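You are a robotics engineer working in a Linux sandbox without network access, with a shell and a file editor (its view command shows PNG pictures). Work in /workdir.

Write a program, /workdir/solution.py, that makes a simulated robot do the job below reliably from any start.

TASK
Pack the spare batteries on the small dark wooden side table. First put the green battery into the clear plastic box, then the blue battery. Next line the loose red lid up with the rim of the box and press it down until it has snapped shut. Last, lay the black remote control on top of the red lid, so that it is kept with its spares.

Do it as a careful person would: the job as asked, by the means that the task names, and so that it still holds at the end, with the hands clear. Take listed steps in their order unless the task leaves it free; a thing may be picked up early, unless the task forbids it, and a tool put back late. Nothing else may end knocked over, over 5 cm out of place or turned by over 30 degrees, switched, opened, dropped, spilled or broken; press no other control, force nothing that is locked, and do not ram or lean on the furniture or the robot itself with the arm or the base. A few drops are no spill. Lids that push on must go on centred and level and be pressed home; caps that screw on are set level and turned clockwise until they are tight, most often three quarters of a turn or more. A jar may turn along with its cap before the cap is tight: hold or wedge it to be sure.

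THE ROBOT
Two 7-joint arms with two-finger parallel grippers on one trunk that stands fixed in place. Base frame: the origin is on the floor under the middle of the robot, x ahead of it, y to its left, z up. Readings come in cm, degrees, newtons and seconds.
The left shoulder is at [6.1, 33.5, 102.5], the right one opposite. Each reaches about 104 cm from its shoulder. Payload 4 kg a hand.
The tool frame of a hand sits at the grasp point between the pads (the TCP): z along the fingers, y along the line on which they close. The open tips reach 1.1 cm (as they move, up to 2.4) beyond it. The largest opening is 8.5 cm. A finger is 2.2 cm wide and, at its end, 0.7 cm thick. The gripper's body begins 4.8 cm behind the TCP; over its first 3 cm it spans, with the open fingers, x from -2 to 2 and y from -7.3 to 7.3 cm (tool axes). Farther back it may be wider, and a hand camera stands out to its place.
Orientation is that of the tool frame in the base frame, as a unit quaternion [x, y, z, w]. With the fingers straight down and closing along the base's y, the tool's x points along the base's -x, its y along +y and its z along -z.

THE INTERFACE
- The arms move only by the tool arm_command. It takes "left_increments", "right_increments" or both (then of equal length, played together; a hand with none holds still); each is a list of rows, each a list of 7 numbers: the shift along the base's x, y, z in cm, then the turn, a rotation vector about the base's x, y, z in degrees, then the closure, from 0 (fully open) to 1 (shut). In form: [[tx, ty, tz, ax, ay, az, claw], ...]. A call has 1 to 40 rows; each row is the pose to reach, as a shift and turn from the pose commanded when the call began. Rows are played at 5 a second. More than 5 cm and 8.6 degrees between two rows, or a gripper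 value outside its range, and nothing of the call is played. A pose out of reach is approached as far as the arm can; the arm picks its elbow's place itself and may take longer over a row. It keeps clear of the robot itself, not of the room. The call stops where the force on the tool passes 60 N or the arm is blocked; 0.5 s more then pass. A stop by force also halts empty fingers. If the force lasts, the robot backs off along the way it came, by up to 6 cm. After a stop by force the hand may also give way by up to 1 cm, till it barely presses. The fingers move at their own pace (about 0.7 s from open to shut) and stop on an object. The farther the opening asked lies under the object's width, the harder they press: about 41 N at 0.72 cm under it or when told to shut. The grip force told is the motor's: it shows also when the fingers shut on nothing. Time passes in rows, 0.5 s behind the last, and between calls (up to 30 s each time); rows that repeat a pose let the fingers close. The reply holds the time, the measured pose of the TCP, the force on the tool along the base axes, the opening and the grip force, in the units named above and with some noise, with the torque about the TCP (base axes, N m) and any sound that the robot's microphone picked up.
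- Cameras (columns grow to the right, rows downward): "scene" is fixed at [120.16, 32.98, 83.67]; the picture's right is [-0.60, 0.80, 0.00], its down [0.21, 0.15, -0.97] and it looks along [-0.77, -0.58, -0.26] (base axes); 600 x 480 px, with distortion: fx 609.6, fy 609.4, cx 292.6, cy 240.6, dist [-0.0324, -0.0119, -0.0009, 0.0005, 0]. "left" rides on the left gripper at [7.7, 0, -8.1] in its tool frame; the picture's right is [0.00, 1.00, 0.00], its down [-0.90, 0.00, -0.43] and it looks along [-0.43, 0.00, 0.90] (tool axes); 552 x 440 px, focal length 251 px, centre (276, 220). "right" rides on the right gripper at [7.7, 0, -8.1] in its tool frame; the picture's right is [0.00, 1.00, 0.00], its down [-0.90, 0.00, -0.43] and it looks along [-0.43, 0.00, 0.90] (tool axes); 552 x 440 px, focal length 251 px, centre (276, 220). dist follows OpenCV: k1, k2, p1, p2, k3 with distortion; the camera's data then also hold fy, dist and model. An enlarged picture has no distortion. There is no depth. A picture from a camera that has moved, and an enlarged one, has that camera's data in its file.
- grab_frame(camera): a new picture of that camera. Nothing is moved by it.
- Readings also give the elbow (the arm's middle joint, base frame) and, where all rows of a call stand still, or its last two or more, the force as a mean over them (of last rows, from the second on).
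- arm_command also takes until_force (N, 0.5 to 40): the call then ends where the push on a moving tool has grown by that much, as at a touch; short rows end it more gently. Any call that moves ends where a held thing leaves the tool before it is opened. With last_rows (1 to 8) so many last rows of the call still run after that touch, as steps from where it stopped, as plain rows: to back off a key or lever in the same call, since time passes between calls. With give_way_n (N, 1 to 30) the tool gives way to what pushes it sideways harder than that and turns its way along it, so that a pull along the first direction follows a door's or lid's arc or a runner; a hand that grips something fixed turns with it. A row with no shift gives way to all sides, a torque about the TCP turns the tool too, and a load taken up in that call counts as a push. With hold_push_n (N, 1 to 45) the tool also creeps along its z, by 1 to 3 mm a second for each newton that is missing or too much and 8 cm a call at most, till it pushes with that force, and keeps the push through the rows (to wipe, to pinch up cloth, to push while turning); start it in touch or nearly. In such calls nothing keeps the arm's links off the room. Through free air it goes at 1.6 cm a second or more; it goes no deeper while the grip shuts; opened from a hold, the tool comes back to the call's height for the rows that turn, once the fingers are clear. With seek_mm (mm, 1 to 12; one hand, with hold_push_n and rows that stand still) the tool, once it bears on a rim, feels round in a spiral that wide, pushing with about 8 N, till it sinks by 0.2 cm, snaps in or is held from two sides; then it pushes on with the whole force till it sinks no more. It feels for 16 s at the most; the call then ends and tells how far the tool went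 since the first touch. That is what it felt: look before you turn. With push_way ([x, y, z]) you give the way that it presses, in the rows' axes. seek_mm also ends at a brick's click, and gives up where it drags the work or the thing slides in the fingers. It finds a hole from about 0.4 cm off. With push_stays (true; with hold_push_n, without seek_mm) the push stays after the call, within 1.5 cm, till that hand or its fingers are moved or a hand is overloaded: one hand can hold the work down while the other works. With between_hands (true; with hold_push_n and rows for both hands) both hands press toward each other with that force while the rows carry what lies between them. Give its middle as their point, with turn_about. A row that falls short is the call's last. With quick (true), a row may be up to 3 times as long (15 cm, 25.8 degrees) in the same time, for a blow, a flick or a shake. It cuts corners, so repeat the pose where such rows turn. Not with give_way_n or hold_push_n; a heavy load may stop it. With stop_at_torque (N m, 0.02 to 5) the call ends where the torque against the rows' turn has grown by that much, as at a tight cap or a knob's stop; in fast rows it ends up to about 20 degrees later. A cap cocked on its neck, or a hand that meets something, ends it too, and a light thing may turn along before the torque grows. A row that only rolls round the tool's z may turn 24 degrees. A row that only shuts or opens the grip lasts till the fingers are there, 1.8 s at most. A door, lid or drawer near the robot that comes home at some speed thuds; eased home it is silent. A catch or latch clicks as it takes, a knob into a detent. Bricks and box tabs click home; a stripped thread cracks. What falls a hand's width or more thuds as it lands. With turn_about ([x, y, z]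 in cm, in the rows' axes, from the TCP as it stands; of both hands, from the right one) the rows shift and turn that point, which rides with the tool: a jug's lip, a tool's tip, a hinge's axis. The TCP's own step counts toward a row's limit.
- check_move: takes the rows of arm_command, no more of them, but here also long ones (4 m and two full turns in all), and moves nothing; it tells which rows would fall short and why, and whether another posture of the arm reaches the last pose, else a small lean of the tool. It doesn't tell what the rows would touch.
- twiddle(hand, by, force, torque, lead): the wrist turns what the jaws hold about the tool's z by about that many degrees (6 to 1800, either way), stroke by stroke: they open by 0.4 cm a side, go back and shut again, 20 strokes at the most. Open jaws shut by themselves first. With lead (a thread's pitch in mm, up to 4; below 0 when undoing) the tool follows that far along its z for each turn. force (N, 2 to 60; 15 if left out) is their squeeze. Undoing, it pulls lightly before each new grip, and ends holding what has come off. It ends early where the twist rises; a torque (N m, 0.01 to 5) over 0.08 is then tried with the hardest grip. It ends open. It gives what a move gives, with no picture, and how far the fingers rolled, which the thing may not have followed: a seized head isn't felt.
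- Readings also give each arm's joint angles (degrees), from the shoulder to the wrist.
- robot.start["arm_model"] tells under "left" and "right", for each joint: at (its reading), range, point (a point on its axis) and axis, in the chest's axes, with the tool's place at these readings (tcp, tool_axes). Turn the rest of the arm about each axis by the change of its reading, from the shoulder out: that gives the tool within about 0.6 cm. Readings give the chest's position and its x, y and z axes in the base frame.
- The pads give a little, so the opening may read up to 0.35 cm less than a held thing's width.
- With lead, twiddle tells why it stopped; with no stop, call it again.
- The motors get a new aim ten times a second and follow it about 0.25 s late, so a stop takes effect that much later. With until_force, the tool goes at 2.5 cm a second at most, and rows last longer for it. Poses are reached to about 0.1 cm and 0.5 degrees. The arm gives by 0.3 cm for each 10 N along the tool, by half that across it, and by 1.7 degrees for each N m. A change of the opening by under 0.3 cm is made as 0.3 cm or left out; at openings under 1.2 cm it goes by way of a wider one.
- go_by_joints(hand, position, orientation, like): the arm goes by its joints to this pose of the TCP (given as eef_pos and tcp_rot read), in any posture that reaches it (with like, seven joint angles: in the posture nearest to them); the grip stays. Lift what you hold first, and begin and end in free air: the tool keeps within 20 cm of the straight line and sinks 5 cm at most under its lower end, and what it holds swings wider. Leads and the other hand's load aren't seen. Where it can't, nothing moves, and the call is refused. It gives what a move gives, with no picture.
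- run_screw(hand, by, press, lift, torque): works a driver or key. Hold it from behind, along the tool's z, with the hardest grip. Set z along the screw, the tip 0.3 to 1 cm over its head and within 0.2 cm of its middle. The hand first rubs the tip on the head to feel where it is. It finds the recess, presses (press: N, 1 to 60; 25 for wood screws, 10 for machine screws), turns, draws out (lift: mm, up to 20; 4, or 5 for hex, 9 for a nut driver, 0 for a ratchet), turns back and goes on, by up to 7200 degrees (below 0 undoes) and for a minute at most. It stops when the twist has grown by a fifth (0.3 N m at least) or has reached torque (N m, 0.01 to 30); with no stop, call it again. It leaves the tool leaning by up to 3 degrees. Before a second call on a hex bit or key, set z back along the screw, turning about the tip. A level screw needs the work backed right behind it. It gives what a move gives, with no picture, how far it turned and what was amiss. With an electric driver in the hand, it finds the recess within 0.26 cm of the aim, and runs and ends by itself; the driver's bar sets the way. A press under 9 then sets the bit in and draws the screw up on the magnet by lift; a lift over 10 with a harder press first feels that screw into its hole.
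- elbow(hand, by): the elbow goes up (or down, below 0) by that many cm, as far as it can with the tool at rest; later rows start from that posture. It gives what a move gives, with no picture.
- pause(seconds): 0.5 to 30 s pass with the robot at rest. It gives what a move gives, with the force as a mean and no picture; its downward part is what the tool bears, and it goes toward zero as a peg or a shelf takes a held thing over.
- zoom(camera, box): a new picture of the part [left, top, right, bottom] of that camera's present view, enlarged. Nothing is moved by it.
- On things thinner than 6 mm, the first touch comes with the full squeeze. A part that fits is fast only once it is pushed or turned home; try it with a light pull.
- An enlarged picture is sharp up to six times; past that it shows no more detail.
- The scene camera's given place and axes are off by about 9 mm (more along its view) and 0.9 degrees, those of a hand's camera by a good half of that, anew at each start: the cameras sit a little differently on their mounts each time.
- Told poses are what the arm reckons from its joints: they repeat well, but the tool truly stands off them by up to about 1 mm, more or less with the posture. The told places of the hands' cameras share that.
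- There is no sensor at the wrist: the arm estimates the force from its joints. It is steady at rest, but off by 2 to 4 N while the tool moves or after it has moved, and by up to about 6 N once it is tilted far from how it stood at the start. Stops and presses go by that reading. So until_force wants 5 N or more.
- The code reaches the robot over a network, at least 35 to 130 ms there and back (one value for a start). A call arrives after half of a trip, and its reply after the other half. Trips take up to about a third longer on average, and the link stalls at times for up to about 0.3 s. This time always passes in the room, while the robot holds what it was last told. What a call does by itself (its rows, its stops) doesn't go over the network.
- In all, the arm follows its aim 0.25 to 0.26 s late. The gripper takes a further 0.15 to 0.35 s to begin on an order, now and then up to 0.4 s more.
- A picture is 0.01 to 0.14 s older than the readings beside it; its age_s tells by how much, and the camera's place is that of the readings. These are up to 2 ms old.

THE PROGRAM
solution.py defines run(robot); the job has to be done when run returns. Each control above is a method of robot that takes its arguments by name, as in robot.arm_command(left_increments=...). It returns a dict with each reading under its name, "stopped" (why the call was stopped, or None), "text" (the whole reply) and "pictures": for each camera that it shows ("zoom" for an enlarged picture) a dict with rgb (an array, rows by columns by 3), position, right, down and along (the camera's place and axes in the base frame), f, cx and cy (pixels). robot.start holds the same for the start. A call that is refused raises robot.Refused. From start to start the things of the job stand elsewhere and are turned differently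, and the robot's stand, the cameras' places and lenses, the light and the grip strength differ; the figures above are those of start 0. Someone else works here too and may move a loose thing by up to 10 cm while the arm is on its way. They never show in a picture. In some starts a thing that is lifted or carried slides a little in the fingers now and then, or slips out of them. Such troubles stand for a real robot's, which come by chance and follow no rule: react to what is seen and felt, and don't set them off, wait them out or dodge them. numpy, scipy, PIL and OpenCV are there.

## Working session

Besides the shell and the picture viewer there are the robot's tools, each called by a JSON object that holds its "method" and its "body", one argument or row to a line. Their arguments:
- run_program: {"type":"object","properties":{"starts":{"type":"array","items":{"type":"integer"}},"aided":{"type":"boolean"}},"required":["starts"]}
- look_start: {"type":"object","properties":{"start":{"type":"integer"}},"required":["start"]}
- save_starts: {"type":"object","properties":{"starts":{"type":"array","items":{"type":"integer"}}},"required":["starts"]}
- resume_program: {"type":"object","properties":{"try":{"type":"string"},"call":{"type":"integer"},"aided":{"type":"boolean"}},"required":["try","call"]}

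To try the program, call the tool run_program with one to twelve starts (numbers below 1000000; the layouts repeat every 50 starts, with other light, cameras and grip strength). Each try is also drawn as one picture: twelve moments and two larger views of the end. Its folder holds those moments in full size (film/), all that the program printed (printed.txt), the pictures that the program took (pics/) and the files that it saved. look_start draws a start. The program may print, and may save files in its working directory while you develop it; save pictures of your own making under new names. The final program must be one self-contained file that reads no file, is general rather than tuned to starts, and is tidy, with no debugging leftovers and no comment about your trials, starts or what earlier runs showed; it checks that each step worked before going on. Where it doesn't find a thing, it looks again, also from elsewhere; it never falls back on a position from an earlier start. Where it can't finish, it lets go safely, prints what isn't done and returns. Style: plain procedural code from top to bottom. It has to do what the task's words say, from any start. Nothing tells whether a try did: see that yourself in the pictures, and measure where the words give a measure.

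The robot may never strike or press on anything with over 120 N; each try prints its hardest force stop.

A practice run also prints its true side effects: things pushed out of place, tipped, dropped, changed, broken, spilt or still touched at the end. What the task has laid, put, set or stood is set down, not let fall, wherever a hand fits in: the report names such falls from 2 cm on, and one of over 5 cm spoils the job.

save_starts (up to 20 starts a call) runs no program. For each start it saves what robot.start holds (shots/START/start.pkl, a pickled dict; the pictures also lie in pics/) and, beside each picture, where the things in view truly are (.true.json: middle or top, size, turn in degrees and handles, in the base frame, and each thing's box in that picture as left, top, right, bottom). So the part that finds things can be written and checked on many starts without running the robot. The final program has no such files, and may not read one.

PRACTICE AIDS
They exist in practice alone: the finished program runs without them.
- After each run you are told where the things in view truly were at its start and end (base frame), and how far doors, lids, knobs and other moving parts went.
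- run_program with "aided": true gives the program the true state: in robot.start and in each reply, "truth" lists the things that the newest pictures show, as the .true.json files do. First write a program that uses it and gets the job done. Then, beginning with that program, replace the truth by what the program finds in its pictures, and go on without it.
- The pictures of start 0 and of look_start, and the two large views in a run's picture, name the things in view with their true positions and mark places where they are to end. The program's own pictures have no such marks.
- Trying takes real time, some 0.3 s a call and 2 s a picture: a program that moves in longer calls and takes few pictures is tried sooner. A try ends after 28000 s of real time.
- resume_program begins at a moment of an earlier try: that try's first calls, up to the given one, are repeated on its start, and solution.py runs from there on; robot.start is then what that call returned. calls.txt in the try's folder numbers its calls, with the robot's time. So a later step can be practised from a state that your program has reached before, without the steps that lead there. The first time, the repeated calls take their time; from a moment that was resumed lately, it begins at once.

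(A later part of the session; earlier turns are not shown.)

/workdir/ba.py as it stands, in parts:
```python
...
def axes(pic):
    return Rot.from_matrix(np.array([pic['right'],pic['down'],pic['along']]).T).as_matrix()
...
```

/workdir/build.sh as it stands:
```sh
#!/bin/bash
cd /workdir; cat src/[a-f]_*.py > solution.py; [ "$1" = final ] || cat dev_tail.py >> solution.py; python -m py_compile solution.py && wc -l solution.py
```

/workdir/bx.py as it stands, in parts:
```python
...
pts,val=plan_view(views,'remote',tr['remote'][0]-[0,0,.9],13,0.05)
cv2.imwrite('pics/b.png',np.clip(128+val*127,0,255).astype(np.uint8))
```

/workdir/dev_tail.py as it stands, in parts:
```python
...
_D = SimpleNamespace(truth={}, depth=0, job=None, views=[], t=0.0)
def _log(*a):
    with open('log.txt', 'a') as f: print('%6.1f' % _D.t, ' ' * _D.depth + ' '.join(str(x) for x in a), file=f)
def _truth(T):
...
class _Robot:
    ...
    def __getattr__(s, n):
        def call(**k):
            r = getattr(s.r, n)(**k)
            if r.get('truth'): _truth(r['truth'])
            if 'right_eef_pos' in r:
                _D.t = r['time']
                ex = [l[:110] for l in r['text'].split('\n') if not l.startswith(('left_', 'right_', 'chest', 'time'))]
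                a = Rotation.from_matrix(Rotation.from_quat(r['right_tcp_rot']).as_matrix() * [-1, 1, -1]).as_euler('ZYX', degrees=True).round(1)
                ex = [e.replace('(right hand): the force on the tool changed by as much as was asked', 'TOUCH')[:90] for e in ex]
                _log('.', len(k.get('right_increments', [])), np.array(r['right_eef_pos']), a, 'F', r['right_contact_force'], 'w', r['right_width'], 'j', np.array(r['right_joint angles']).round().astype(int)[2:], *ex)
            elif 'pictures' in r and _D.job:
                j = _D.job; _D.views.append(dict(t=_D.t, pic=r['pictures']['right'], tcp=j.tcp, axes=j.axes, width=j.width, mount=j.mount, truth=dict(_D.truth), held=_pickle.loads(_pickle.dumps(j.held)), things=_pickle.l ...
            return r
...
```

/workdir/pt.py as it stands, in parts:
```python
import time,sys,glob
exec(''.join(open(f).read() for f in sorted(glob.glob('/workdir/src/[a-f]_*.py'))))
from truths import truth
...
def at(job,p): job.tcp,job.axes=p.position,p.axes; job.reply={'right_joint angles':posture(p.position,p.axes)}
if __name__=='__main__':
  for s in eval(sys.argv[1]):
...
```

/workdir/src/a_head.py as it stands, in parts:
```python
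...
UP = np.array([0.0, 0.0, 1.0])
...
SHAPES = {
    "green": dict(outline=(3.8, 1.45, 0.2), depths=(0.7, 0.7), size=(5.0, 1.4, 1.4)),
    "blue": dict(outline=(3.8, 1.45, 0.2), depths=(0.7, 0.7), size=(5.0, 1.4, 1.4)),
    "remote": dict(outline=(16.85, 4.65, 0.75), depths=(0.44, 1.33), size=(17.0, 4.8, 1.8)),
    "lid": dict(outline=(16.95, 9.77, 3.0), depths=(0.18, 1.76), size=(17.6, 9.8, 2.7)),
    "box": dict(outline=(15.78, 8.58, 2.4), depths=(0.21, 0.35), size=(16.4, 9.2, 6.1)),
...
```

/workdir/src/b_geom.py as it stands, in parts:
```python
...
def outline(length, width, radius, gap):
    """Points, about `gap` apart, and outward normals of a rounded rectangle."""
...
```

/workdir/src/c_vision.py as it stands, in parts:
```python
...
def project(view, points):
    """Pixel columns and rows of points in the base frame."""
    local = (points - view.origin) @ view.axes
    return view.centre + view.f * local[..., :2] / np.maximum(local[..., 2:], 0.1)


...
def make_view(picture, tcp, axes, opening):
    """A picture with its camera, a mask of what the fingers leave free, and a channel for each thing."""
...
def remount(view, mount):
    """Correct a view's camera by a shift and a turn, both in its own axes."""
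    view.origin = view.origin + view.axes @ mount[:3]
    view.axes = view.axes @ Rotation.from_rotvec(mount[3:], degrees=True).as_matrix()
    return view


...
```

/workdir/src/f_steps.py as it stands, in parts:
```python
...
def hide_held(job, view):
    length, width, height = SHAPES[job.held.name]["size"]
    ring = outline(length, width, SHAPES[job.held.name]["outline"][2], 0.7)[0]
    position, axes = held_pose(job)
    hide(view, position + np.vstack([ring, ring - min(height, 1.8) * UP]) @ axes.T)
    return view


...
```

```bash
cd /workdir && cut -c1-200 runs/020_start0/log.txt | sed 's/stopped in row//; s/  */ /g' | head -250 | tail -228
```

```text
 2.3 . 0 [ 52.76 -31.37 77.01] [-0.1 0. 0. ] F [0.0, -0.1, -0.5] w 8.53 j [-45 101 49 48 137] left joints allow a turn about the tool's z of: [80.0, -360.0]
 11.3 . 0 [ 62.51 -11. 81.61] [-179.8 10.1 0. ] F [-0.8, 0.2, -0.2] w 8.53 j [ 1 81 5 43 -26]
 11.3 > survey
 12.1 . 1 [ 62.51 -11.01 81.62] [179.7 10.1 -0. ] F [-0.7, 0.3, -0.1] w 8.53 j [ 1 81 5 43 -27] right joints allow a turn about the tool's z of: [190.0, -240.0]
 14.8 . 9 [ 64.46 -16.97 74.08] [115. -8.3 -7.8] F [-1.0, 1.7, -2.2] w 8.53 j [ 5 78 -21 43 -60] right joints allow a turn about the tool's z of: [140.0, -290.0]
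 18.0 . 9 [ 59.77 -11.04 72.19] [-179.6 14.9 0. ] F [-0.8, 0.6, -0.1] w 8.53 j [ 5 94 6 20 -31] right joints allow a turn about the tool's z of: [200.0, -260.0]
 20.6 . 9 [62.61 -6.81 74.33] [-115.2 -3.2 9.9] F [-1.2, 0.3, -0.2] w 8.53 j [-12 70 26 51 19] right joints allow a turn about the tool's z of: [240.0, -170.0]
 22.7 . 7 [ 65.4 -15.63 67.51] [-165.2 3.1 -12.3] F [-1.1, 1.7, 0.4] w 8.53 j [-17 69 5 43 3] right joints allow a turn about the tool's z of: [220.0, -200.0]
 22.7 < calibrate [ 0.47 -0.47 -0.21 -0.44 0.55 -0.94] (0.7s)
 22.7 < locate lid [ 58.4 -15.12 49.67] yaw 90.6 tilt 0.1 m 1.00 ERR [-0. -0.12 0.02] 0.6 (tilt 0) (0.3s)
 22.7 < locate green [73.47 0.6 48.63] yaw 95.3 tilt 0.0 m 0.91 ERR [-0.13 0.2 0.23] 0.3 (tilt 0) (0.1s)
 22.7 < locate blue [ 69.29 -18.42 48.49] yaw 77.7 tilt 0.0 m 0.96 ERR [ 0.09 -0.02 0.09] 0.7 (tilt 0) (0.1s)
 22.7 < locate remote [56.34 3.97 48.76] yaw 159.4 tilt 0.0 m 0.86 ERR [-0.16 -0.03 -0.04] 0.4 (tilt 0) (0.2s)
 22.7 < locate box [ 78.73 -19.55 53.12] yaw 82.7 tilt 0.0 m 0.97 ERR [0.13 0.05 0.02] 0.7 (tilt 0) (0.2s)
 22.7 > pack_battery green
 22.7 > take green
 22.7 < plan_grip cost 2.33 [73.12 0.57 49.94] [-175. 20. 0.] open 6.4 (0.0s)
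 26.7 . 8 [71.25 0.33 55.17] [-174.6 20. 0.3] F [-0.8, 0.4, -0.8] w 6.45 j [ 8 53 3 26 -32] right joints allow a turn about the tool's z of: [180.0, -240.0]
 26.7 < locate green [73.61 0.37 48.61] yaw 95.4 tilt 0.0 m 1.00 ERR [ 0.01 -0.03 0.21] 0.4 (tilt 0) (0.0s)
 28.4 . 1 [71.34 0.15 55.11] [-174.6 20. 0.3] F [-1.5, 0.9, -0.8] w 6.45 j [ 8 53 3 26 -31] right joints allow a turn about the tool's z of: [180.0, -240.0]
 31.0 . 10 [73.33 0.44 50.68] [-174.8 19.8 -0.3] F [0.4, 0.0, -0.7] w 6.45 j [ 7 40 3 30 -30] right joints allow a turn about the tool's z of: [170.0, -230.0]
 34.3 . 13 [73.27 0.42 49.07] [-174.7 19.8 -0.2] F [-2.4, 1.2, 0.4] w 6.45 j [ 8 37 3 30 -30] right joints allow a turn about the tool's z of: [170.0, -230.0] 13 TOUCH; the
 35.1 . 1 [73.24 0.4 49.51] [-174.7 19.8 -0.4] F [-0.5, 0.2, -1.1] w 6.45 j [ 8 38 3 30 -30] right joints allow a turn about the tool's z of: [170.0, -230.0]
 36.9 . 1 [73.29 0.43 49.5 ] [-174.7 19.8 -0.4] F [0.0, -0.3, -0.4] w 4.99 j [ 8 38 3 30 -30] right joints allow a turn about the tool's z of: [170.0, -230.0]
 38.7 . 6 [71.34 0.18 54.68] [-174.7 19.8 -0.4] F [0.0, 0.8, -0.6] w 4.99 j [ 8 52 3 26 -31] right joints allow a turn about the tool's z of: [180.0, -240.0]
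 38.7 > put box
 38.7 < plan_into_box cost 1.56 [ 80.01 -19.72 50.05] [173. 16. 0.] open 5.7 (0.2s)
 42.3 . 14 [ 80.07 -19.64 59.36] [172.7 16.1 -0.1] F [-0.9, 0.6, -1.1] w 4.99 j [ 5 43 1 39 -22] right joints allow a turn about the tool's z of: [170.0, -220.0]
 42.3 < locate box [ 78.6 -19.73 53.18] yaw 82.6 tilt 0.0 m 0.98 ERR [ 0. -0.13 0.08] 0.6 (tilt 0) (0.1s)
 43.3 . 1 [ 79.85 -19.94 59.47] [172.7 16.2 0. ] F [-0.4, 0.8, -1.4] w 4.99 j [ 5 45 1 38 -22] right joints allow a turn about the tool's z of: [170.0, -220.0]
 47.4 . 16 [ 79.95 -19.86 51.68] [172.8 15.8 0.4] F [-0.6, 0.0, -1.0] w 4.99 j [ 6 34 1 39 -23] right joints allow a turn about the tool's z of: [170.0, -210.0]
 51.2 . 19 [ 80. -19.83 50.05] [172.8 16.1 0.1] F [0.1, 0.3, -0.2] w 4.99 j [ 6 32 1 38 -23] right joints allow a turn about the tool's z of: [170.0, -210.0] 16 TOUCH; the
 52.4 . 1 [ 79.91 -19.9 50.03] [172.9 15.7 0.4] F [-0.2, 0.1, -0.4] w 5.67 j [ 6 31 1 39 -23] right joints allow a turn about the tool's z of: [170.0, -210.0]
 54.4 . 7 [ 79.95 -19.86 59.45] [172.9 15.8 0.4] F [-1.5, -0.6, -0.4] w 5.67 j [ 5 43 1 39 -22] right joints allow a turn about the tool's z of: [170.0, -220.0]
 54.4 > find green
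 55.9 . 2 [ 77.46 -24.06 64.29] [172.8 20.2 -0.1] F [-0.8, -0.9, -0.8] w 8.53 j [ 6 65 2 25 -20] right joints allow a turn about the tool's z of: [190.0, -230.0]
 57.9 . 3 [ 78.71 -15.19 64.47] [172.8 20.1 -0.1] F [0.2, -0.1, -0.3] w 8.53 j [ 9 54 1 33 -27] right joints allow a turn about the tool's z of: [180.0, -230.0]
 57.9 < locate green [ 80.12 -19.96 49.1 ] yaw 83.2 tilt 0.0 m 1.00 ERR [ 0.02 -0.06 0.3 ] 0.2 (tilt 0) (0.0s)
 57.9 < locate box [ 78.62 -19.72 53.17] yaw 82.5 tilt 0.0 m 1.00 ERR [ 0.02 -0.12 0.07] 0.5 (tilt 0) (0.1s)
 57.9 > pack_battery blue
 57.9 > take blue
 57.9 < plan_grip cost 0.13 [ 69.29 -18.42 49.3 ] [168. 0. 0.] open 6.4 (0.0s)
 60.1 . 6 [ 69.19 -18.41 54.8 ] [167.5 -0.2 0.1] F [-1.4, -0.1, -0.2] w 6.45 j [ 3 49 -4 48 -24] right joints allow a turn about the tool's z of: [170.0, -220.0]
 60.1 < locate blue [ 69.28 -18.45 48.51] yaw 78.6 tilt 0.0 m 1.00 ERR [ 0.08 -0.05 0.11] 1.6 (tilt 0) (0.0s)
 61.8 . 1 [ 69.33 -18.31 54.74] [168.5 -0.1 0.1] F [0.1, 1.3, -0.1] w 6.45 j [ 2 48 -3 48 -23] right joints allow a turn about the tool's z of: [170.0, -220.0]
 64.4 . 10 [ 69.19 -18.52 49.91] [168.9 0.1 -0.1] F [-0.9, -0.4, 0.3] w 6.45 j [ 2 44 -3 46 -22] right joints allow a turn about the tool's z of: [170.0, -220.0]
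 67.2 . 13 [ 69.2 -18.52 48.78] [168.7 0.1 -0.1] F [-1.5, -0.3, 1.1] w 6.45 j [ 2 42 -4 46 -22] right joints allow a turn about the tool's z of: [170.0, -220.0] 11 TOUCH; th
 68.1 . 1 [ 69.19 -18.49 49.2 ] [168.9 0.1 -0.2] F [-0.8, 1.6, -0.5] w 6.45 j [ 2 43 -4 46 -22] right joints allow a turn about the tool's z of: [170.0, -220.0]
 69.9 . 1 [ 69.22 -18.48 49.24] [168.9 0.1 -0.2] F [-0.5, 1.7, -0.2] w 5.05 j [ 2 43 -4 46 -22] right joints allow a turn about the tool's z of: [170.0, -220.0]
 71.7 . 6 [ 69.22 -18.5 54.81] [168.7 0.1 -0.2] F [-1.6, 0.5, -0.9] w 5.05 j [ 2 50 -3 47 -22] right joints allow a turn about the tool's z of: [170.0, -220.0]
 71.7 > put box
 71.7 < plan_into_box cost 6.52 [ 77.53 -18.75 49.8 ] [173. 8. -7.] open 5.7 (2.2s)
 76.3 . 8 [ 77.57 -18.75 59.35] [172.7 8.3 -6.7] F [-0.8, 0.7, -0.9] w 5.05 j [ -2 42 -4 46 -14] right joints allow a turn about the tool's z of: [180.0, -210.0]
 76.3 < locate box [ 78.63 -19.72 53.18] yaw 82.7 tilt 0.0 m 1.00 ERR [ 0.03 -0.12 0.08] 0.7 (tilt 0) (0.1s)
 77.3 . 1 [ 77.47 -18.81 59.36] [172.6 7.9 -7.1] F [-0.8, 1.0, -1.3] w 5.05 j [ -2 41 -4 46 -13] right joints allow a turn about the tool's z of: [180.0, -210.0]
 81.1 . 16 [ 77.6 -18.65 51.5 ] [172.6 7.9 -7.1] F [-0.3, -0.4, -1.3] w 5.05 j [ -2 31 -4 46 -13] right joints allow a turn about the tool's z of: [170.0, -200.0]
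 84.5 . 19 [ 77.64 -18.7 49.98] [172.6 7.9 -7.1] F [-1.1, 0.7, 0.4] w 5.05 j [ -2 28 -4 46 -13] right joints allow a turn about the tool's z of: [170.0, -200.0] 14 TOUCH; the
 85.7 . 1 [ 77.54 -18.75 49.94] [172.6 7.9 -7.1] F [-1.6, 1.2, -0.3] w 5.67 j [ -2 28 -4 46 -13] right joints allow a turn about the tool's z of: [170.0, -200.0]
 87.7 . 7 [ 77.54 -18.72 59.39] [172.6 7.9 -7.1] F [0.2, 0.6, -0.7] w 5.67 j [ -2 41 -4 46 -13] right joints allow a turn about the tool's z of: [180.0, -210.0]
 87.7 > find blue
 88.9 . 3 [ 75.27 -22.88 64.87] [172.9 20. -0.1] F [0.1, 1.8, -1.0] w 8.49 j [ 7 70 0 22 -20] right joints allow a turn about the tool's z of: [200.0, -240.0]
 90.2 . 3 [ 76.34 -13.85 64.75] [172.7 19.9 0.1] F [-0.9, -0.3, -0.8] w 8.49 j [ 11 60 -2 30 -28] right joints allow a turn about the tool's z of: [180.0, -240.0]
 90.2 < locate blue [ 77.81 -18.53 49.17] yaw 84.1 tilt 0.0 m 1.00 ERR [ 0.01 -0.03 0.37] 0.1 (tilt 0) (0.0s)
 90.2 < locate box [ 78.64 -19.68 53.19] yaw 82.6 tilt 0.0 m 1.00 ERR [ 0.04 -0.08 0.09] 0.6 (tilt 0) (0.1s)
 90.2 > put_lid_on
 90.2 > draw_box_nearer
 90.2 < plan_pinch cost 0.99 [ 54.35 -15.16 51.71] [91. 0. -0.] open 2.2 (0.0s)
 90.2 > find lid
 92.6 . 7 [ 54.56 -18.22 65.4 ] [152.6 20.2 -0.2] F [-0.6, -0.5, -0.9] w 8.49 j [ 21 108 -12 4 -47] right joints allow a turn about the tool's z of: [190.0, -310.0]
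 93.9 . 3 [ 58.67 -10.18 65.23] [152.9 19.9 0.3] F [-1.6, -0.3, 0.1] w 8.49 j [ 25 92 -15 19 -51] right joints allow a turn about the tool's z of: [160.0, -290.0]
 93.9 < locate lid [ 58.39 -15.06 49.71] yaw 90.5 tilt 0.5 m 1.00 ERR [-0.01 -0.06 0.06] 0.5 (tilt 0) (0.1s)
 93.9 < locate box [ 78.66 -19.52 53.17] yaw 82.9 tilt 0.0 m 0.99 ERR [0.06 0.08 0.07] 0.9 (tilt 0) (0.2s)
 93.9 > pinch_lid
 93.9 < plan_pinch cost 0.73 [ 54.34 -15.1 51.75] [90. 0. 0.] open 2.2 (0.0s)
 97.1 . 11 [ 58.41 -15.03 55.7 ] [90.3 0. 0. ] F [-0.7, 0.5, 0.1] w 0.0 j [ 22 78 -40 34 -80] right joints allow a turn about the tool's z of: [110.0, -330.0]
 97.1 < locate lid [ 58.36 -15.1 49.7 ] yaw 90.6 tilt 0.8 m 1.00 ERR [-0.04 -0.1 0.05] 0.6 (tilt 0) (0.1s)
 98.1 . 1 [ 58.33 -15.11 55.66] [90.3 0. 0. ] F [-1.1, 1.0, -0.6] w 0.0 j [ 22 79 -40 34 -80] right joints allow a turn about the tool's z of: [110.0, -330.0]
 100.1 . 7 [ 58.41 -15.14 52.46] [90.6 -0. 0.2] F [-0.9, -0.5, 0.2] w 0.0 j [ 21 76 -41 33 -79] right joints allow a turn about the tool's z of: [110.0, -330.0]
 102.7 . 12 [ 58.46 -15.09 51.7 ] [90.8 -0. 0.2] F [-0.8, -0.6, -0.3] w 0.0 j [ 21 75 -41 32 -79] right joints allow a turn about the tool's z of: [110.0, -330.0] 10 TOUCH; the c
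 104.1 . 4 [ 58.24 -15.14 55.69] [90.8 -0. 0.2] F [-1.0, 1.1, -0.9] w 0.0 j [ 22 79 -40 34 -79] right joints allow a turn about the tool's z of: [110.0, -330.0]
 104.1 < plan_pinch cost 0.33 [ 54.31 -15.14 51.75] [91. 0. 0.] open 2.2 (0.0s)
 105.7 . 5 [ 54.42 -15.13 56.76] [90.6 0. -0.2] F [-0.3, 0.5, -0.4] w 2.2 j [ 19 88 -42 28 -76] right joints allow a turn about the tool's z of: [120.0, -340.0]
 105.7 < locate lid [ 58.39 -15.07 49.72] yaw 90.6 tilt 0.4 m 1.00 ERR [-0.11 -0.07 0.07] 0.6 (tilt 0) (0.1s)
 106.7 . 1 [ 54.28 -15.04 56.75] [90.6 0. 0. ] F [-0.2, 0.3, -0.5] w 2.2 j [ 19 88 -42 28 -77] right joints allow a turn about the tool's z of: [120.0, -340.0]
 109.3 . 10 [ 54.37 -15.19 52.01] [90.2 0. -0.2] F [-0.7, 1.3, 0.7] w 2.2 j [ 17 84 -43 25 -76] right joints allow a turn about the tool's z of: [120.0, -330.0]
 110.0 . 1 [ 54.29 -15.11 51.72] [90.6 0. -0.2] F [-0.1, 0.0, -0.3] w 2.2 j [ 17 84 -43 25 -76] right joints allow a turn about the tool's z of: [120.0, -330.0]
 110.8 . 1 [ 54.29 -15.12 51.71] [90.6 0. -0.2] F [0.0, 0.0, -0.2] w 2.2 j [ 17 84 -43 25 -76] right joints allow a turn about the tool's z of: [120.0, -330.0]
 111.6 . 1 [ 54.41 -15.16 51.75] [90.6 -0. 0.5] F [-1.0, 0.0, -0.4] w 2.2 j [ 18 84 -43 26 -76] right joints allow a turn about the tool's z of: [110.0, -330.0]
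 113.0 . 1 [ 54.42 -15.11 51.76] [90.6 -0.2 0.5] F [-0.8, 0.0, 0.0] w 1.21 j [ 18 84 -43 26 -76] right joints allow a turn about the tool's z of: [110.0, -330.0]
 114.8 . 6 [ 54.34 -15.17 59.45] [90.6 -0. 0.5] F [-0.5, 0.6, -0.5] w 1.21 j [ 21 89 -40 31 -77] right joints allow a turn about the tool's z of: [120.0, -330.0]
 114.8 > seat_lid
 117.8 . 12 [ 76.44 -17.21 59.11] [83. -0.3 -6.9] F [-1.2, 0.1, -1.4] w 1.21 j [ 32 38 -36 55 -98] right joints allow a turn about the tool's z of: [80.0, -300.0]
 117.8 < locate box [ 78.57 -19.7 53.17] yaw 82.7 tilt 0.0 m 1.00 ERR [-0.03 -0.1 0.07] 0.7 (tilt 0) (0.1s)
 119.3 . 4 [ 73.22 -19. 59.22] [82.5 -0.4 -6.9] F [-0.9, 0.2, -1.5] w 1.21 j [ 30 53 -38 47 -92] right joints allow a turn about the tool's z of: [90.0, -310.0]
 120.3 . 2 [ 73.29 -19.11 57.87] [82.5 -0.6 -6.5] F [-1.9, -0.4, -0.9] w 1.21 j [ 30 51 -38 47 -92] right joints allow a turn about the tool's z of: [90.0, -310.0]
 121.1 . 1 [ 73.29 -19.08 57.96] [82.5 -0.6 -6.5] F [-1.6, -0.9, -1.1] w 1.21 j [ 30 51 -38 47 -92] right joints allow a turn about the tool's z of: [90.0, -310.0]
 122.9 . 6 [ 73.21 -19.02 56.68] [82.1 -0.6 -7. ] F [-0.4, 0.5, 0.1] w 1.21 j [ 29 51 -38 45 -92] right joints allow a turn about the tool's z of: [90.0, -310.0]
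 124.5 . 5 [ 74.21 -19.25 56.68] [82.5 -0.5 -6.4] F [0.0, -0.3, -0.3] w 1.21 j [ 30 46 -37 49 -93] right joints allow a turn about the tool's z of: [90.0, -300.0]
 126.3 . 6 [ 74.75 -19.19 56.41] [82.5 -0.7 -1.3] F [-0.9, 0.8, -0.4] w 1.21 j [ 31 32 -36 62 -98] right joints allow a turn about the tool's z of: [80.0, -290.0]
 127.5 . 1 [ 74.75 -19.2 56.41] [82.5 -0.7 -1.3] F [-0.9, 0.9, 0.1] w 1.83 j [ 31 32 -36 62 -98] right joints allow a turn about the tool's z of: [80.0, -290.0]
 128.6 . 3 [ 74.8 -19.15 59.44] [82.5 -0.7 -1.4] F [-0.5, -0.6, -1.1] w 1.83 j [ 31 35 -35 62 -97] right joints allow a turn about the tool's z of: [80.0, -290.0]
 128.6 > find lid
 130.0 . 4 [ 74.1 -18.78 70.09] [102.3 20. -0.1] F [-1.6, -0.3, 0.5] w 8.53 j [ 40 36 -21 71 -91] right joints allow a turn about the tool's z of: [90.0, -280.0]
 131.9 . 6 [ 80.19 -14.89 70.2 ] [142.5 20. 0.4] F [-0.6, -1.2, -1.0] w 8.53 j [ 34 34 -19 59 -54] right joints allow a turn about the tool's z of: [130.0, -250.0]
 131.9 < locate lid [ 78.94 -19.61 53.92] yaw 83.1 tilt 0.6 m 1.00 ERR [-0.06 -0.01 -0.03] 1.1 (tilt 0) (0.2s)
 131.9 > snap_lid
 133.8 . 5 [ 78.52 -19.57 59. ] [172.6 10.3 -0.4] F [-1.1, 0.2, -0.2] w 0.0 j [ 18 38 -19 49 -13] right joints allow a turn about the tool's z of: [170.0, -210.0]
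 133.8 < locate lid [ 79.01 -19.61 53.95] yaw 83.1 tilt 0.1 m 1.00 ERR [ 0.01 -0.01 0. ] 1.1 (tilt 0) (0.1s)
 134.7 . 1 [ 78.56 -19.49 59.08] [172.1 9.9 0. ] F [-0.4, -0.2, 0.0] w 0.0 j [ 18 37 -19 50 -14] right joints allow a turn about the tool's z of: [170.0, -210.0]
 136.3 . 5 [ 78.7 -19.62 56.79] [172.6 9.7 0.1] F [-1.6, 0.0, 0.1] w 0.0 j [ 18 33 -18 50 -14] right joints allow a turn about the tool's z of: [170.0, -200.0]
 138.7 . 9 [ 78.65 -19.61 56.06] [172.6 9.7 0.1] F [-0.5, -0.6, 1.5] w 0.0 j [ 18 32 -18 50 -14] right joints allow a turn about the tool's z of: [170.0, -200.0] 9 TOUCH; the co
 142.3 . 15 [ 79.82 -19.28 55.85] [172.7 10.6 -0.3] F [-12.9, -3.9, 44.4] w 0.0 j [ 18 27 -18 52 -15] right joints allow a turn about the tool's z of: [170.0, -200.0] heard: snap
 144.9 . 10 [ 78.59 -19.54 56.16] [172.6 9.9 0.2] F [0.6, 0.7, 0.2] w 0.0 j [ 18 33 -18 50 -14] right joints allow a turn about the tool's z of: [170.0, -200.0]
 145.7 . 1 [ 78.63 -19.58 56.57] [172.6 9.9 0.2] F [-1.1, 1.3, -0.3] w 0.0 j [ 18 34 -18 50 -14] right joints allow a turn about the tool's z of: [170.0, -200.0]
 148.1 . 9 [ 78.69 -19.58 55.96] [172.6 9.9 0.2] F [-0.7, 1.1, 0.3] w 0.0 j [ 18 32 -18 50 -14] right joints allow a turn about the tool's z of: [170.0, -200.0] 9 TOUCH; the com
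 149.3 . 3 [ 78.58 -19.57 59.4 ] [172.6 9.9 0.2] F [-1.1, 0.2, -0.6] w 0.0 j [ 18 37 -18 50 -14] right joints allow a turn about the tool's z of: [170.0, -210.0]
 149.3 > lay_remote
 149.3 > find remote
 152.0 . 10 [53.84 -0.21 64.42] [172.6 20. 0.1] F [-1.4, 0.8, -1.0] w 8.49 j [ 24 93 -24 14 -34] right joints allow a turn about the tool's z of: [180.0, -290.0]
 153.3 . 3 [54.91 8.67 64.33] [172.7 20.1 0.3] F [-0.4, -1.1, 0.1] w 8.49 j [ 31 76 -24 28 -42] right joints allow a turn about the tool's z of: [160.0, -280.0]
 153.3 < locate remote [56.48 3.94 48.86] yaw 159.4 tilt 0.0 m 0.90 ERR [-0.02 -0.06 0.06] 0.4 (tilt 0) (0.1s)
 153.3 > take remote
 153.3 < plan_grip cost 0.17 [56.48 3.94 49.5 ] [159. 0. 0.] open 6.8 (0.0s)
 155.4 . 6 [56.54 3.85 54.95] [159.4 -0.1 -0.5] F [-0.6, 0.3, 0.1] w 6.79 j [ 20 58 -30 44 -40] right joints allow a turn about the tool's z of: [150.0, -260.0]
 155.4 < locate remote [56.57 3.91 48.87] yaw 159.4 tilt 0.0 m 0.86 ERR [ 0.07 -0.09 0.07] 0.4 (tilt 0) (0.1s)
 156.4 . 1 [56.56 3.96 55.09] [159.5 0.2 0.2] F [0.0, 0.0, -0.9] w 6.79 j [ 21 58 -30 46 -41] right joints allow a turn about the tool's z of: [150.0, -260.0]
 159.0 . 10 [56.53 3.94 50.14] [159.4 -0. -0.2] F [-0.8, -0.5, 0.2] w 6.79 j [ 22 53 -32 44 -40] right joints allow a turn about the tool's z of: [150.0, -250.0]
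 162.4 . 13 [56.62 3.97 48.69] [159.4 -0.1 -0.1] F [-1.3, 1.0, 1.2] w 6.79 j [ 22 51 -32 44 -40] right joints allow a turn about the tool's z of: [150.0, -250.0] 13 TOUCH; the co
 164.0 . 1 [56.65 3.97 49.56] [159.4 -0. -0.2] F [-0.3, 0.7, -0.6] w 6.79 j [ 21 52 -32 44 -40] right joints allow a turn about the tool's z of: [150.0, -250.0]
 166.7 . 1 [56.59 3.91 49.53] [159.4 -0. -0.2] F [-0.5, 0.6, 1.1] w 4.8 j [ 21 52 -32 44 -40] right joints allow a turn about the tool's z of: [150.0, -250.0]
 168.5 . 6 [56.56 3.93 55.03] [159.4 -0. -0.2] F [-0.8, 0.8, -0.2] w 4.8 j [ 22 58 -31 45 -40] right joints allow a turn about the tool's z of: [150.0, -260.0]
 168.5 > put lid
 168.5 < plan_onto_lid cost 1.57 [ 78.77 -19.58 56.74] [83. 0. -9.] open 6.2 (0.1s)
 173.1 . 20 [ 78.74 -19.63 59.66] [83.1 -0.1 -9. ] F [-0.8, 0.7, -2.2] w 4.8 j [ 38 35 -42 56 -95] right joints allow a turn about the tool's z of: [80.0, -290.0]
 173.1 < locate None (0.1s)
 173.1 > find lid
 175.3 . 6 [ 74.18 -18.67 69.66] [103.2 20.2 0.2] F [-0.6, 0.4, 0.1] w 4.8 j [ 48 35 -29 73 -88] right joints allow a turn about the tool's z of: [90.0, -280.0]
 177.4 . 7 [ 80.22 -14.78 69.65] [143.2 20.3 -0.1] F [0.0, -0.5, 0.3] w 4.8 j [ 40 36 -26 58 -51] right joints allow a turn about the tool's z of: [130.0, -240.0]
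 177.4 < locate lid [ 79.04 -19.7 53.99] yaw 83.9 tilt 2.1 m 0.66 ERR [-0.16 -0.2 0.24] 0.9 (tilt 0) (0.1s)
 177.4 < locate lid [ 79.06 -19.67 53.92] yaw 83.5 tilt 1.4 m 0.66 ERR [-0.14 -0.17 0.17] 0.5 (tilt 0) (0.3s)
 177.4 < locate lid [ 79.05 -19.69 53.96] yaw 83.7 tilt 1.8 m 0.66 ERR [-0.15 -0.19 0.21] 0.7 (tilt 0) (0.2s)
 177.4 < locate lid [ 79.03 -19.72 54.03] yaw 84.0 tilt 2.4 m 0.67 ERR [-0.17 -0.22 0.28] 1.0 (tilt 0) (0.2s)
 177.4 < plan_onto_lid cost 1.58 [ 78.8 -19.68 56.79] [84. 0. -9.] open 6.2 (0.1s)
 181.1 . 11 [ 78.77 -19.65 59.75] [83.7 -0.6 -9.1] F [-0.6, 2.0, -0.8] w 4.8 j [ 37 36 -42 56 -94] right joints allow a turn about the tool's z of: [80.0, -290.0]
 181.1 < locate None (0.1s)
 181.1 > find lid
 183.3 . 6 [ 74.12 -18.96 69.62] [103.7 20.3 -0.1] F [0.4, 0.1, -0.7] w 4.8 j [ 46 37 -26 71 -88] right joints allow a turn about the tool's z of: [90.0, -280.0]
 185.4 . 7 [ 80.12 -14.87 69.53] [143.9 20.1 0.3] F [-0.7, -0.9, -0.1] w 4.8 j [ 37 36 -22 58 -51] right joints allow a turn about the tool's z of: [130.0, -240.0]
 185.4 < locate lid [ 79.07 -19.7 53.95] yaw 84.0 tilt 2.2 m 0.64 ERR [-0.13 -0.2 0.2 ] 1.0 (tilt 0) (0.2s)
 185.4 < locate lid [ 79.08 -19.66 53.88] yaw 83.6 tilt 1.6 m 0.64 ERR [-0.12 -0.16 0.13] 0.6 (tilt 0) (0.3s)
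 185.4 < locate lid [ 79.07 -19.68 53.92] yaw 83.8 tilt 1.9 m 0.64 ERR [-0.13 -0.18 0.17] 0.8 (tilt 0) (0.2s)
 185.4 < locate lid [ 79.05 -19.73 54. ] yaw 84.2 tilt 2.7 m 0.64 ERR [-0.15 -0.23 0.25] 1.2 (tilt 0) (0.2s)
 185.4 < plan_onto_lid cost 1.60 [ 78.83 -19.67 56.74] [84. -0. -9.] open 6.2 (0.1s)
 189.1 . 11 [ 78.87 -19.6 59.84] [84.2 -0.2 -9.2] F [-0.6, -0.3, -0.6] w 4.8 j [ 35 35 -39 56 -95] right joints allow a turn about the tool's z of: [80.0, -290.0]
 189.1 < locate None (0.1s)
 189.1 > find lid
 191.1 . 6 [ 74.17 -19.03 69.57] [103.8 20.1 -0.1] F [-0.3, -0.7, -0.3] w 4.8 j [ 43 37 -24 70 -88] right joints allow a turn about the tool's z of: [90.0, -280.0]
 193.2 . 7 [ 80.16 -14.77 69.62] [143.8 20. 0.1] F [0.5, -0.8, -0.3] w 4.8 j [ 37 36 -22 58 -51] right joints allow a turn about the tool's z of: [130.0, -240.0]
 193.2 < locate lid [ 79.06 -19.71 53.97] yaw 84.1 tilt 2.7 m 0.64 ERR [-0.14 -0.21 0.22] 1.1 (tilt 0) (0.2s)
 193.2 < locate lid [ 79.49 -19.56 52.87] yaw 80.0 tilt 9.1 m 0.56 ERR [ 0.29 -0.06 -0.88] -3.0 (tilt 0) (0.3s)
 193.2 < locate lid [ 79.07 -19.69 53.93] yaw 83.9 tilt 2.2 m 0.63 ERR [-0.13 -0.19 0.18] 0.9 (tilt 0) (0.2s)
 193.2 < locate lid [ 79.05 -19.74 54.03] yaw 84.4 tilt 3.5 m 0.62 ERR [-0.15 -0.24 0.28] 1.4 (tilt 0) (0.2s)
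 193.2 < plan_onto_lid cost 1.59 [ 78.82 -19.68 56.76] [84. 0. -9.] open 6.2 (0.1s)
 196.9 . 11 [ 78.83 -19.65 59.68] [84.1 0. -9.3] F [-1.0, 0.3, -1.1] w 4.8 j [ 33 35 -36 55 -96] right joints allow a turn about the tool's z of: [80.0, -290.0]
 196.9 < locate None (0.1s)
 196.9 > find lid
 199.1 . 6 [ 74.13 -18.97 69.64] [104.1 20. 0.2] F [0.0, -0.1, -0.8] w 4.8 j [ 41 36 -22 71 -89] right joints allow a turn about the tool's z of: [90.0, -280.0]
 201.1 . 7 [ 80.16 -14.72 69.69] [144.3 19.8 0.2] F [-0.5, -0.4, 0.7] w 3.72 j [ 35 36 -20 58 -51] right joints allow a turn about the tool's z of: [130.0, -240.0] 7 (right han
 201.1 < locate lid [ 79.89 -19.68 53.51] yaw 83.3 tilt 15.4 m 0.78 ERR [ 0.29 -0.08 -0.24] 0.3 (tilt 0) (0.2s)
 201.1 > find remote
 202.8 . 3 [ 76.1 -17.38 64.42] [144.2 19.6 0.1] F [-0.9, -0.6, -0.3] w 8.53 j [ 32 54 -21 42 -48] right joints allow a turn about the tool's z of: [140.0, -260.0]
 204.2 . 3 [ 79.69 -10.03 64.49] [164.2 20.5 -0. ] F [-0.4, -0.2, -0.2] w 8.53 j [ 27 42 -18 44 -34] right joints allow a turn about the tool's z of: [150.0, -230.0]
 204.2 < locate None (0.2s)
 204.2 < locate None (0.2s)
 204.2 < locate None (0.2s)
 204.2 < locate None (0.2s)
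 204.2 > survey
 207.3 . 7 [63.69 -9.62 81.64] [179.9 10. -0. ] F [0.7, 0.4, -0.2] w 8.53 j [ 18 77 -13 46 -14] right joints allow a turn about the tool's z of: [190.0, -230.0]
 209.9 . 9 [ 65.79 -15.73 74.16] [114.9 -8. -8.3] F [0.0, -0.7, -1.0] w 8.53 j [ 22 75 -39 49 -51] right joints allow a turn about the tool's z of: [140.0, -290.0]
 212.6 . 9 [60.9 -9.64 72.22] [-179.4 14.7 0.2] F [-0.9, 0.2, 0.7] w 8.53 j [ 16 90 -15 24 -14] right joints allow a turn about the tool's z of: [200.0, -250.0]
 215.0 . 9 [63.89 -5.55 74.31] [-115. -3.1 10.3] F [-1.0, 0.0, -0.4] w 8.53 j [ 5 66 7 51 31] right joints allow a turn about the tool's z of: [240.0, -170.0]
 217.1 . 7 [ 66.68 -14.31 67.6 ] [-165.5 3.1 -12.3] F [-1.1, 1.7, -0.4] w 8.53 j [ -1 66 -16 46 15] right joints allow a turn about the tool's z of: [210.0, -200.0]
 217.1 < locate None (0.4s)
 217.1 < locate None (0.4s)
 217.1 < locate None (0.4s)
 217.1 < locate None (0.4s)
 217.1 > survey
 220.5 . 6 [67.69 0.24 81.66] [-179.6 10. 0.5] F [-0.4, 0.8, -0.9] w 8.53 j [ 17 53 -11 60 -24] right joints allow a turn about the tool's z of: [170.0, -220.0]
 222.9 . 9 [69.73 -5.6 74.22] [114.7 -8. -8. ] F [-1.1, 0.2, -0.8] w 8.53 j [ 21 56 -33 57 -68] right joints allow a turn about the tool's z of: [120.0, -280.0]
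 225.4 . 9 [64.99 0.28 72.19] [-179.8 14.9 -0.2] F [-1.0, -0.2, 0.7] w 8.53 j [ 17 70 -11 37 -26] right joints allow a turn about the tool's z of: [180.0, -240.0]
 227.9 . 9 [67.88 4.51 74.42] [-114.8 -2.8 9.9] F [-0.3, -0.9, 0.0] w 8.53 j [ 4 31 6 72 28] right joints allow a turn about the tool's z of: [210.0, -150.0]
 230.0 . 7 [70.65 -4.42 67.56] [-165.1 3. -11.9] F [0.0, 1.4, 0.1] w 8.53 j [ -2 42 -12 59 3] right joints allow a turn about the tool's z of: [190.0, -190.0]
 230.0 < locate None (0.3s)
 230.0 < locate None (0.4s)
 230.0 < locate None (0.2s)
 230.0 < locate None (0.2s)
 230.0 > survey
 233.1 . 6 [ 67.67 -19.74 81.52] [179.9 9.9 -0.4] F [-0.6, 0.3, -0.8] w 8.53 j [11 75 -9 46 -7] right joints allow a turn about the tool's z of: [200.0, -220.0]
 236.3 . 9 [ 69.84 -25.51 74.21] [115.2 -8. -7.6] F [0.1, 0.2, -0.8] w 8.53 j [ 16 66 -31 54 -48] right joints allow a turn about the tool's z of: [140.0, -270.0]
 239.6 . 9 [ 65.02 -19.91 72.12] [179.9 14.9 -0. ] F [-1.5, 1.5, -0.4] w 8.53 j [ 9 90 -8 22 -8] right joints allow a turn about the tool's z of: [210.0, -240.0]
 242.0 . 9 [ 67.79 -15.48 74.38] [-115. -2.9 10. ] F [-0.7, 1.0, -0.4] w 8.53 j [-2 67 15 49 36] right joints allow a turn about the tool's z of: [250.0, -160.0]
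 244.1 . 7 [ 70.67 -24.34 67.58] [-165. 3. -11.9] F [0.3, 1.4, 0.0] w 8.53 j [-7 56 -7 54 18] right joints allow a turn about the tool's z of: [220.0, -180.0]
 244.1 < locate None (0.4s)
 244.1 < locate None (0.4s)
 244.1 < locate None (0.4s)
 244.1 < locate None (0.4s)
 244.1 > leave_safely
 247.2 . 1 [ 70.63 -24.34 68.57] [-164.9 2.9 -11.9] F [-1.2, 0.6, 0.4] w 8.53 j [-7 56 -7 54 18] right joints allow a turn about the tool's z of: [220.0, -180.0]
 247.2 end {'box': (array([ 79.6, -19.6, 53.1]), 83.0, 0), 'remote': (array([ 79.2, -16.2, 57.1]), -3.0, 90), 'lid': (array([ 79.6 , -19.6 , 53.75]), -97.0, 0), 'bats': [(array([ 81.1, -19.9, 48.8
```

View /workdir/runs/020_start0/film.png

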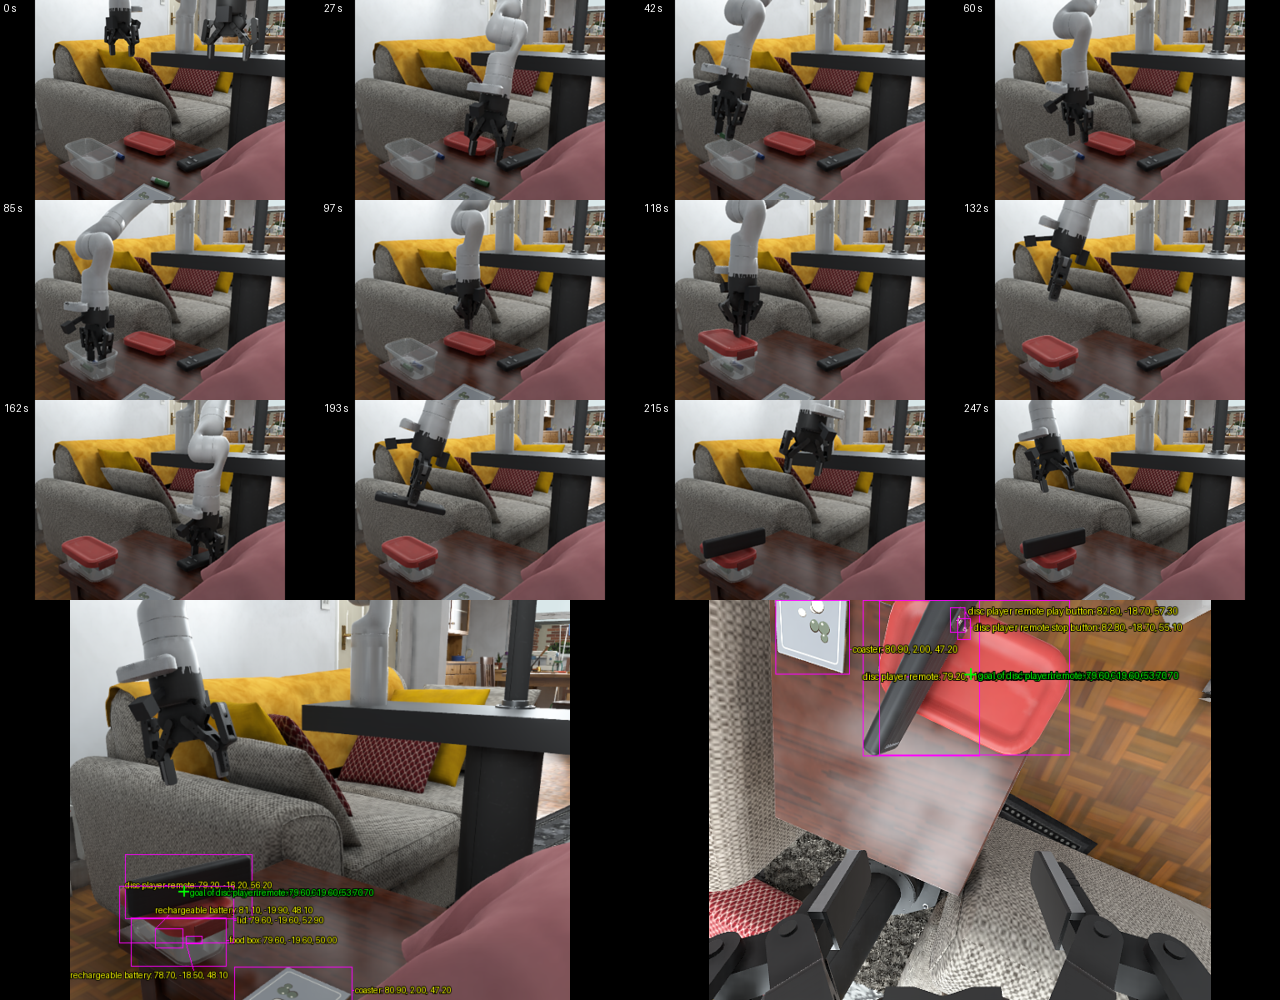

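```bash
cd /workdir && python - <<'E'
p='dev_tail.py'; s=open(p).read()
s=s.replace("if not l.startswith(('left_', 'right_', 'chest', 'time'))","if not l.startswith(('left_', 'right_', 'chest', 'time', 'right joints', 'left joints'))")
s=s.replace("""ex = [e.replace('(right hand): the force on the tool changed by as much as was asked', 'TOUCH')[:90] for e in ex]""","""ex = ['TOUCH' if 'changed by as much' in e else e[:110] for e in ex]""")
s=s.replace("a, 'F', r['right_contact_force'],","a, 'F', np.array(r['right_contact_force']).round().astype(int),")
s=s.replace("' ' * _D.depth + ' '.join(str(x) for x in a)","' ' * _D.depth + ' '.join(' '.join(str(x) for x in a).split(' ' if a[0].startswith('Trace') else None))")
open(p,'w').write(s)
E
cat > rv.py <<'E'
import pickle,glob,sys,time
exec(''.join(open(f).read() for f in sorted(glob.glob('/workdir/src/[a-f]_*.py'))))
np.set_printoptions(suppress=True,precision=2,linewidth=200)
def load(run): return pickle.load(open(glob.glob(f'/workdir/runs/{run}/views.pkl')[0],'rb'))
def vw(d,mount=None,held=True):
    v=remount(make_view(d['pic'],d['tcp'],d['axes'],d['width']),d['mount'] if mount is None else mount)
    if d['held'] and held: hide_held(SimpleNamespace(held=d['held'],tcp=d['tcp'],axes=d['axes']),v)
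    return v
def draw(d,names=()):
    v=vw(d); im=v.rgb[...,::-1].copy()
    cv2.drawContours(im,cv2.findContours((v.seen<.5).astype(np.uint8),cv2.RETR_LIST,cv2.CHAIN_APPROX_SIMPLE)[0],-1,(0,255,255),1)
    for n in names:
        th=d['things'][n]
        for p in project(v,th.position+(outline(*SHAPES[n]['outline'],.8)[0]-SHAPES[n]['depths'][0]*UP)@th.axes.T): cv2.circle(im,tuple(np.clip(p.round(),-999,999).astype(int)),1,(0,255,0),-1)
    cv2.putText(im,'%.1f'%d['t'],(5,18),0,.6,(0,255,0),2); return im
def sheet(ims,cols=3,f='pics/b.png'):
    while len(ims)%cols: ims.append(ims[0]*0)
    cv2.imwrite('/workdir/'+f,np.vstack([np.hstack(ims[i:i+cols]) for i in range(0,len(ims),cols)]))
def near(V,t): return min(V,key=lambda d:abs(d['t']-t))
if __name__=='__main__':
    ims=[]
    for a in sys.argv[1:]:
        run,ts,*n=a.split(':'); V=load(run); ims+=[draw(near(V,float(t)),n) for t in ts.split(',')]
    sheet(ims,min(3,len(ims)))
E
python rv.py 020_start0:117.8:box 020_start0:173.1,177.4,196.9,199.1,201.1:lid
```

```text
(no output)
```

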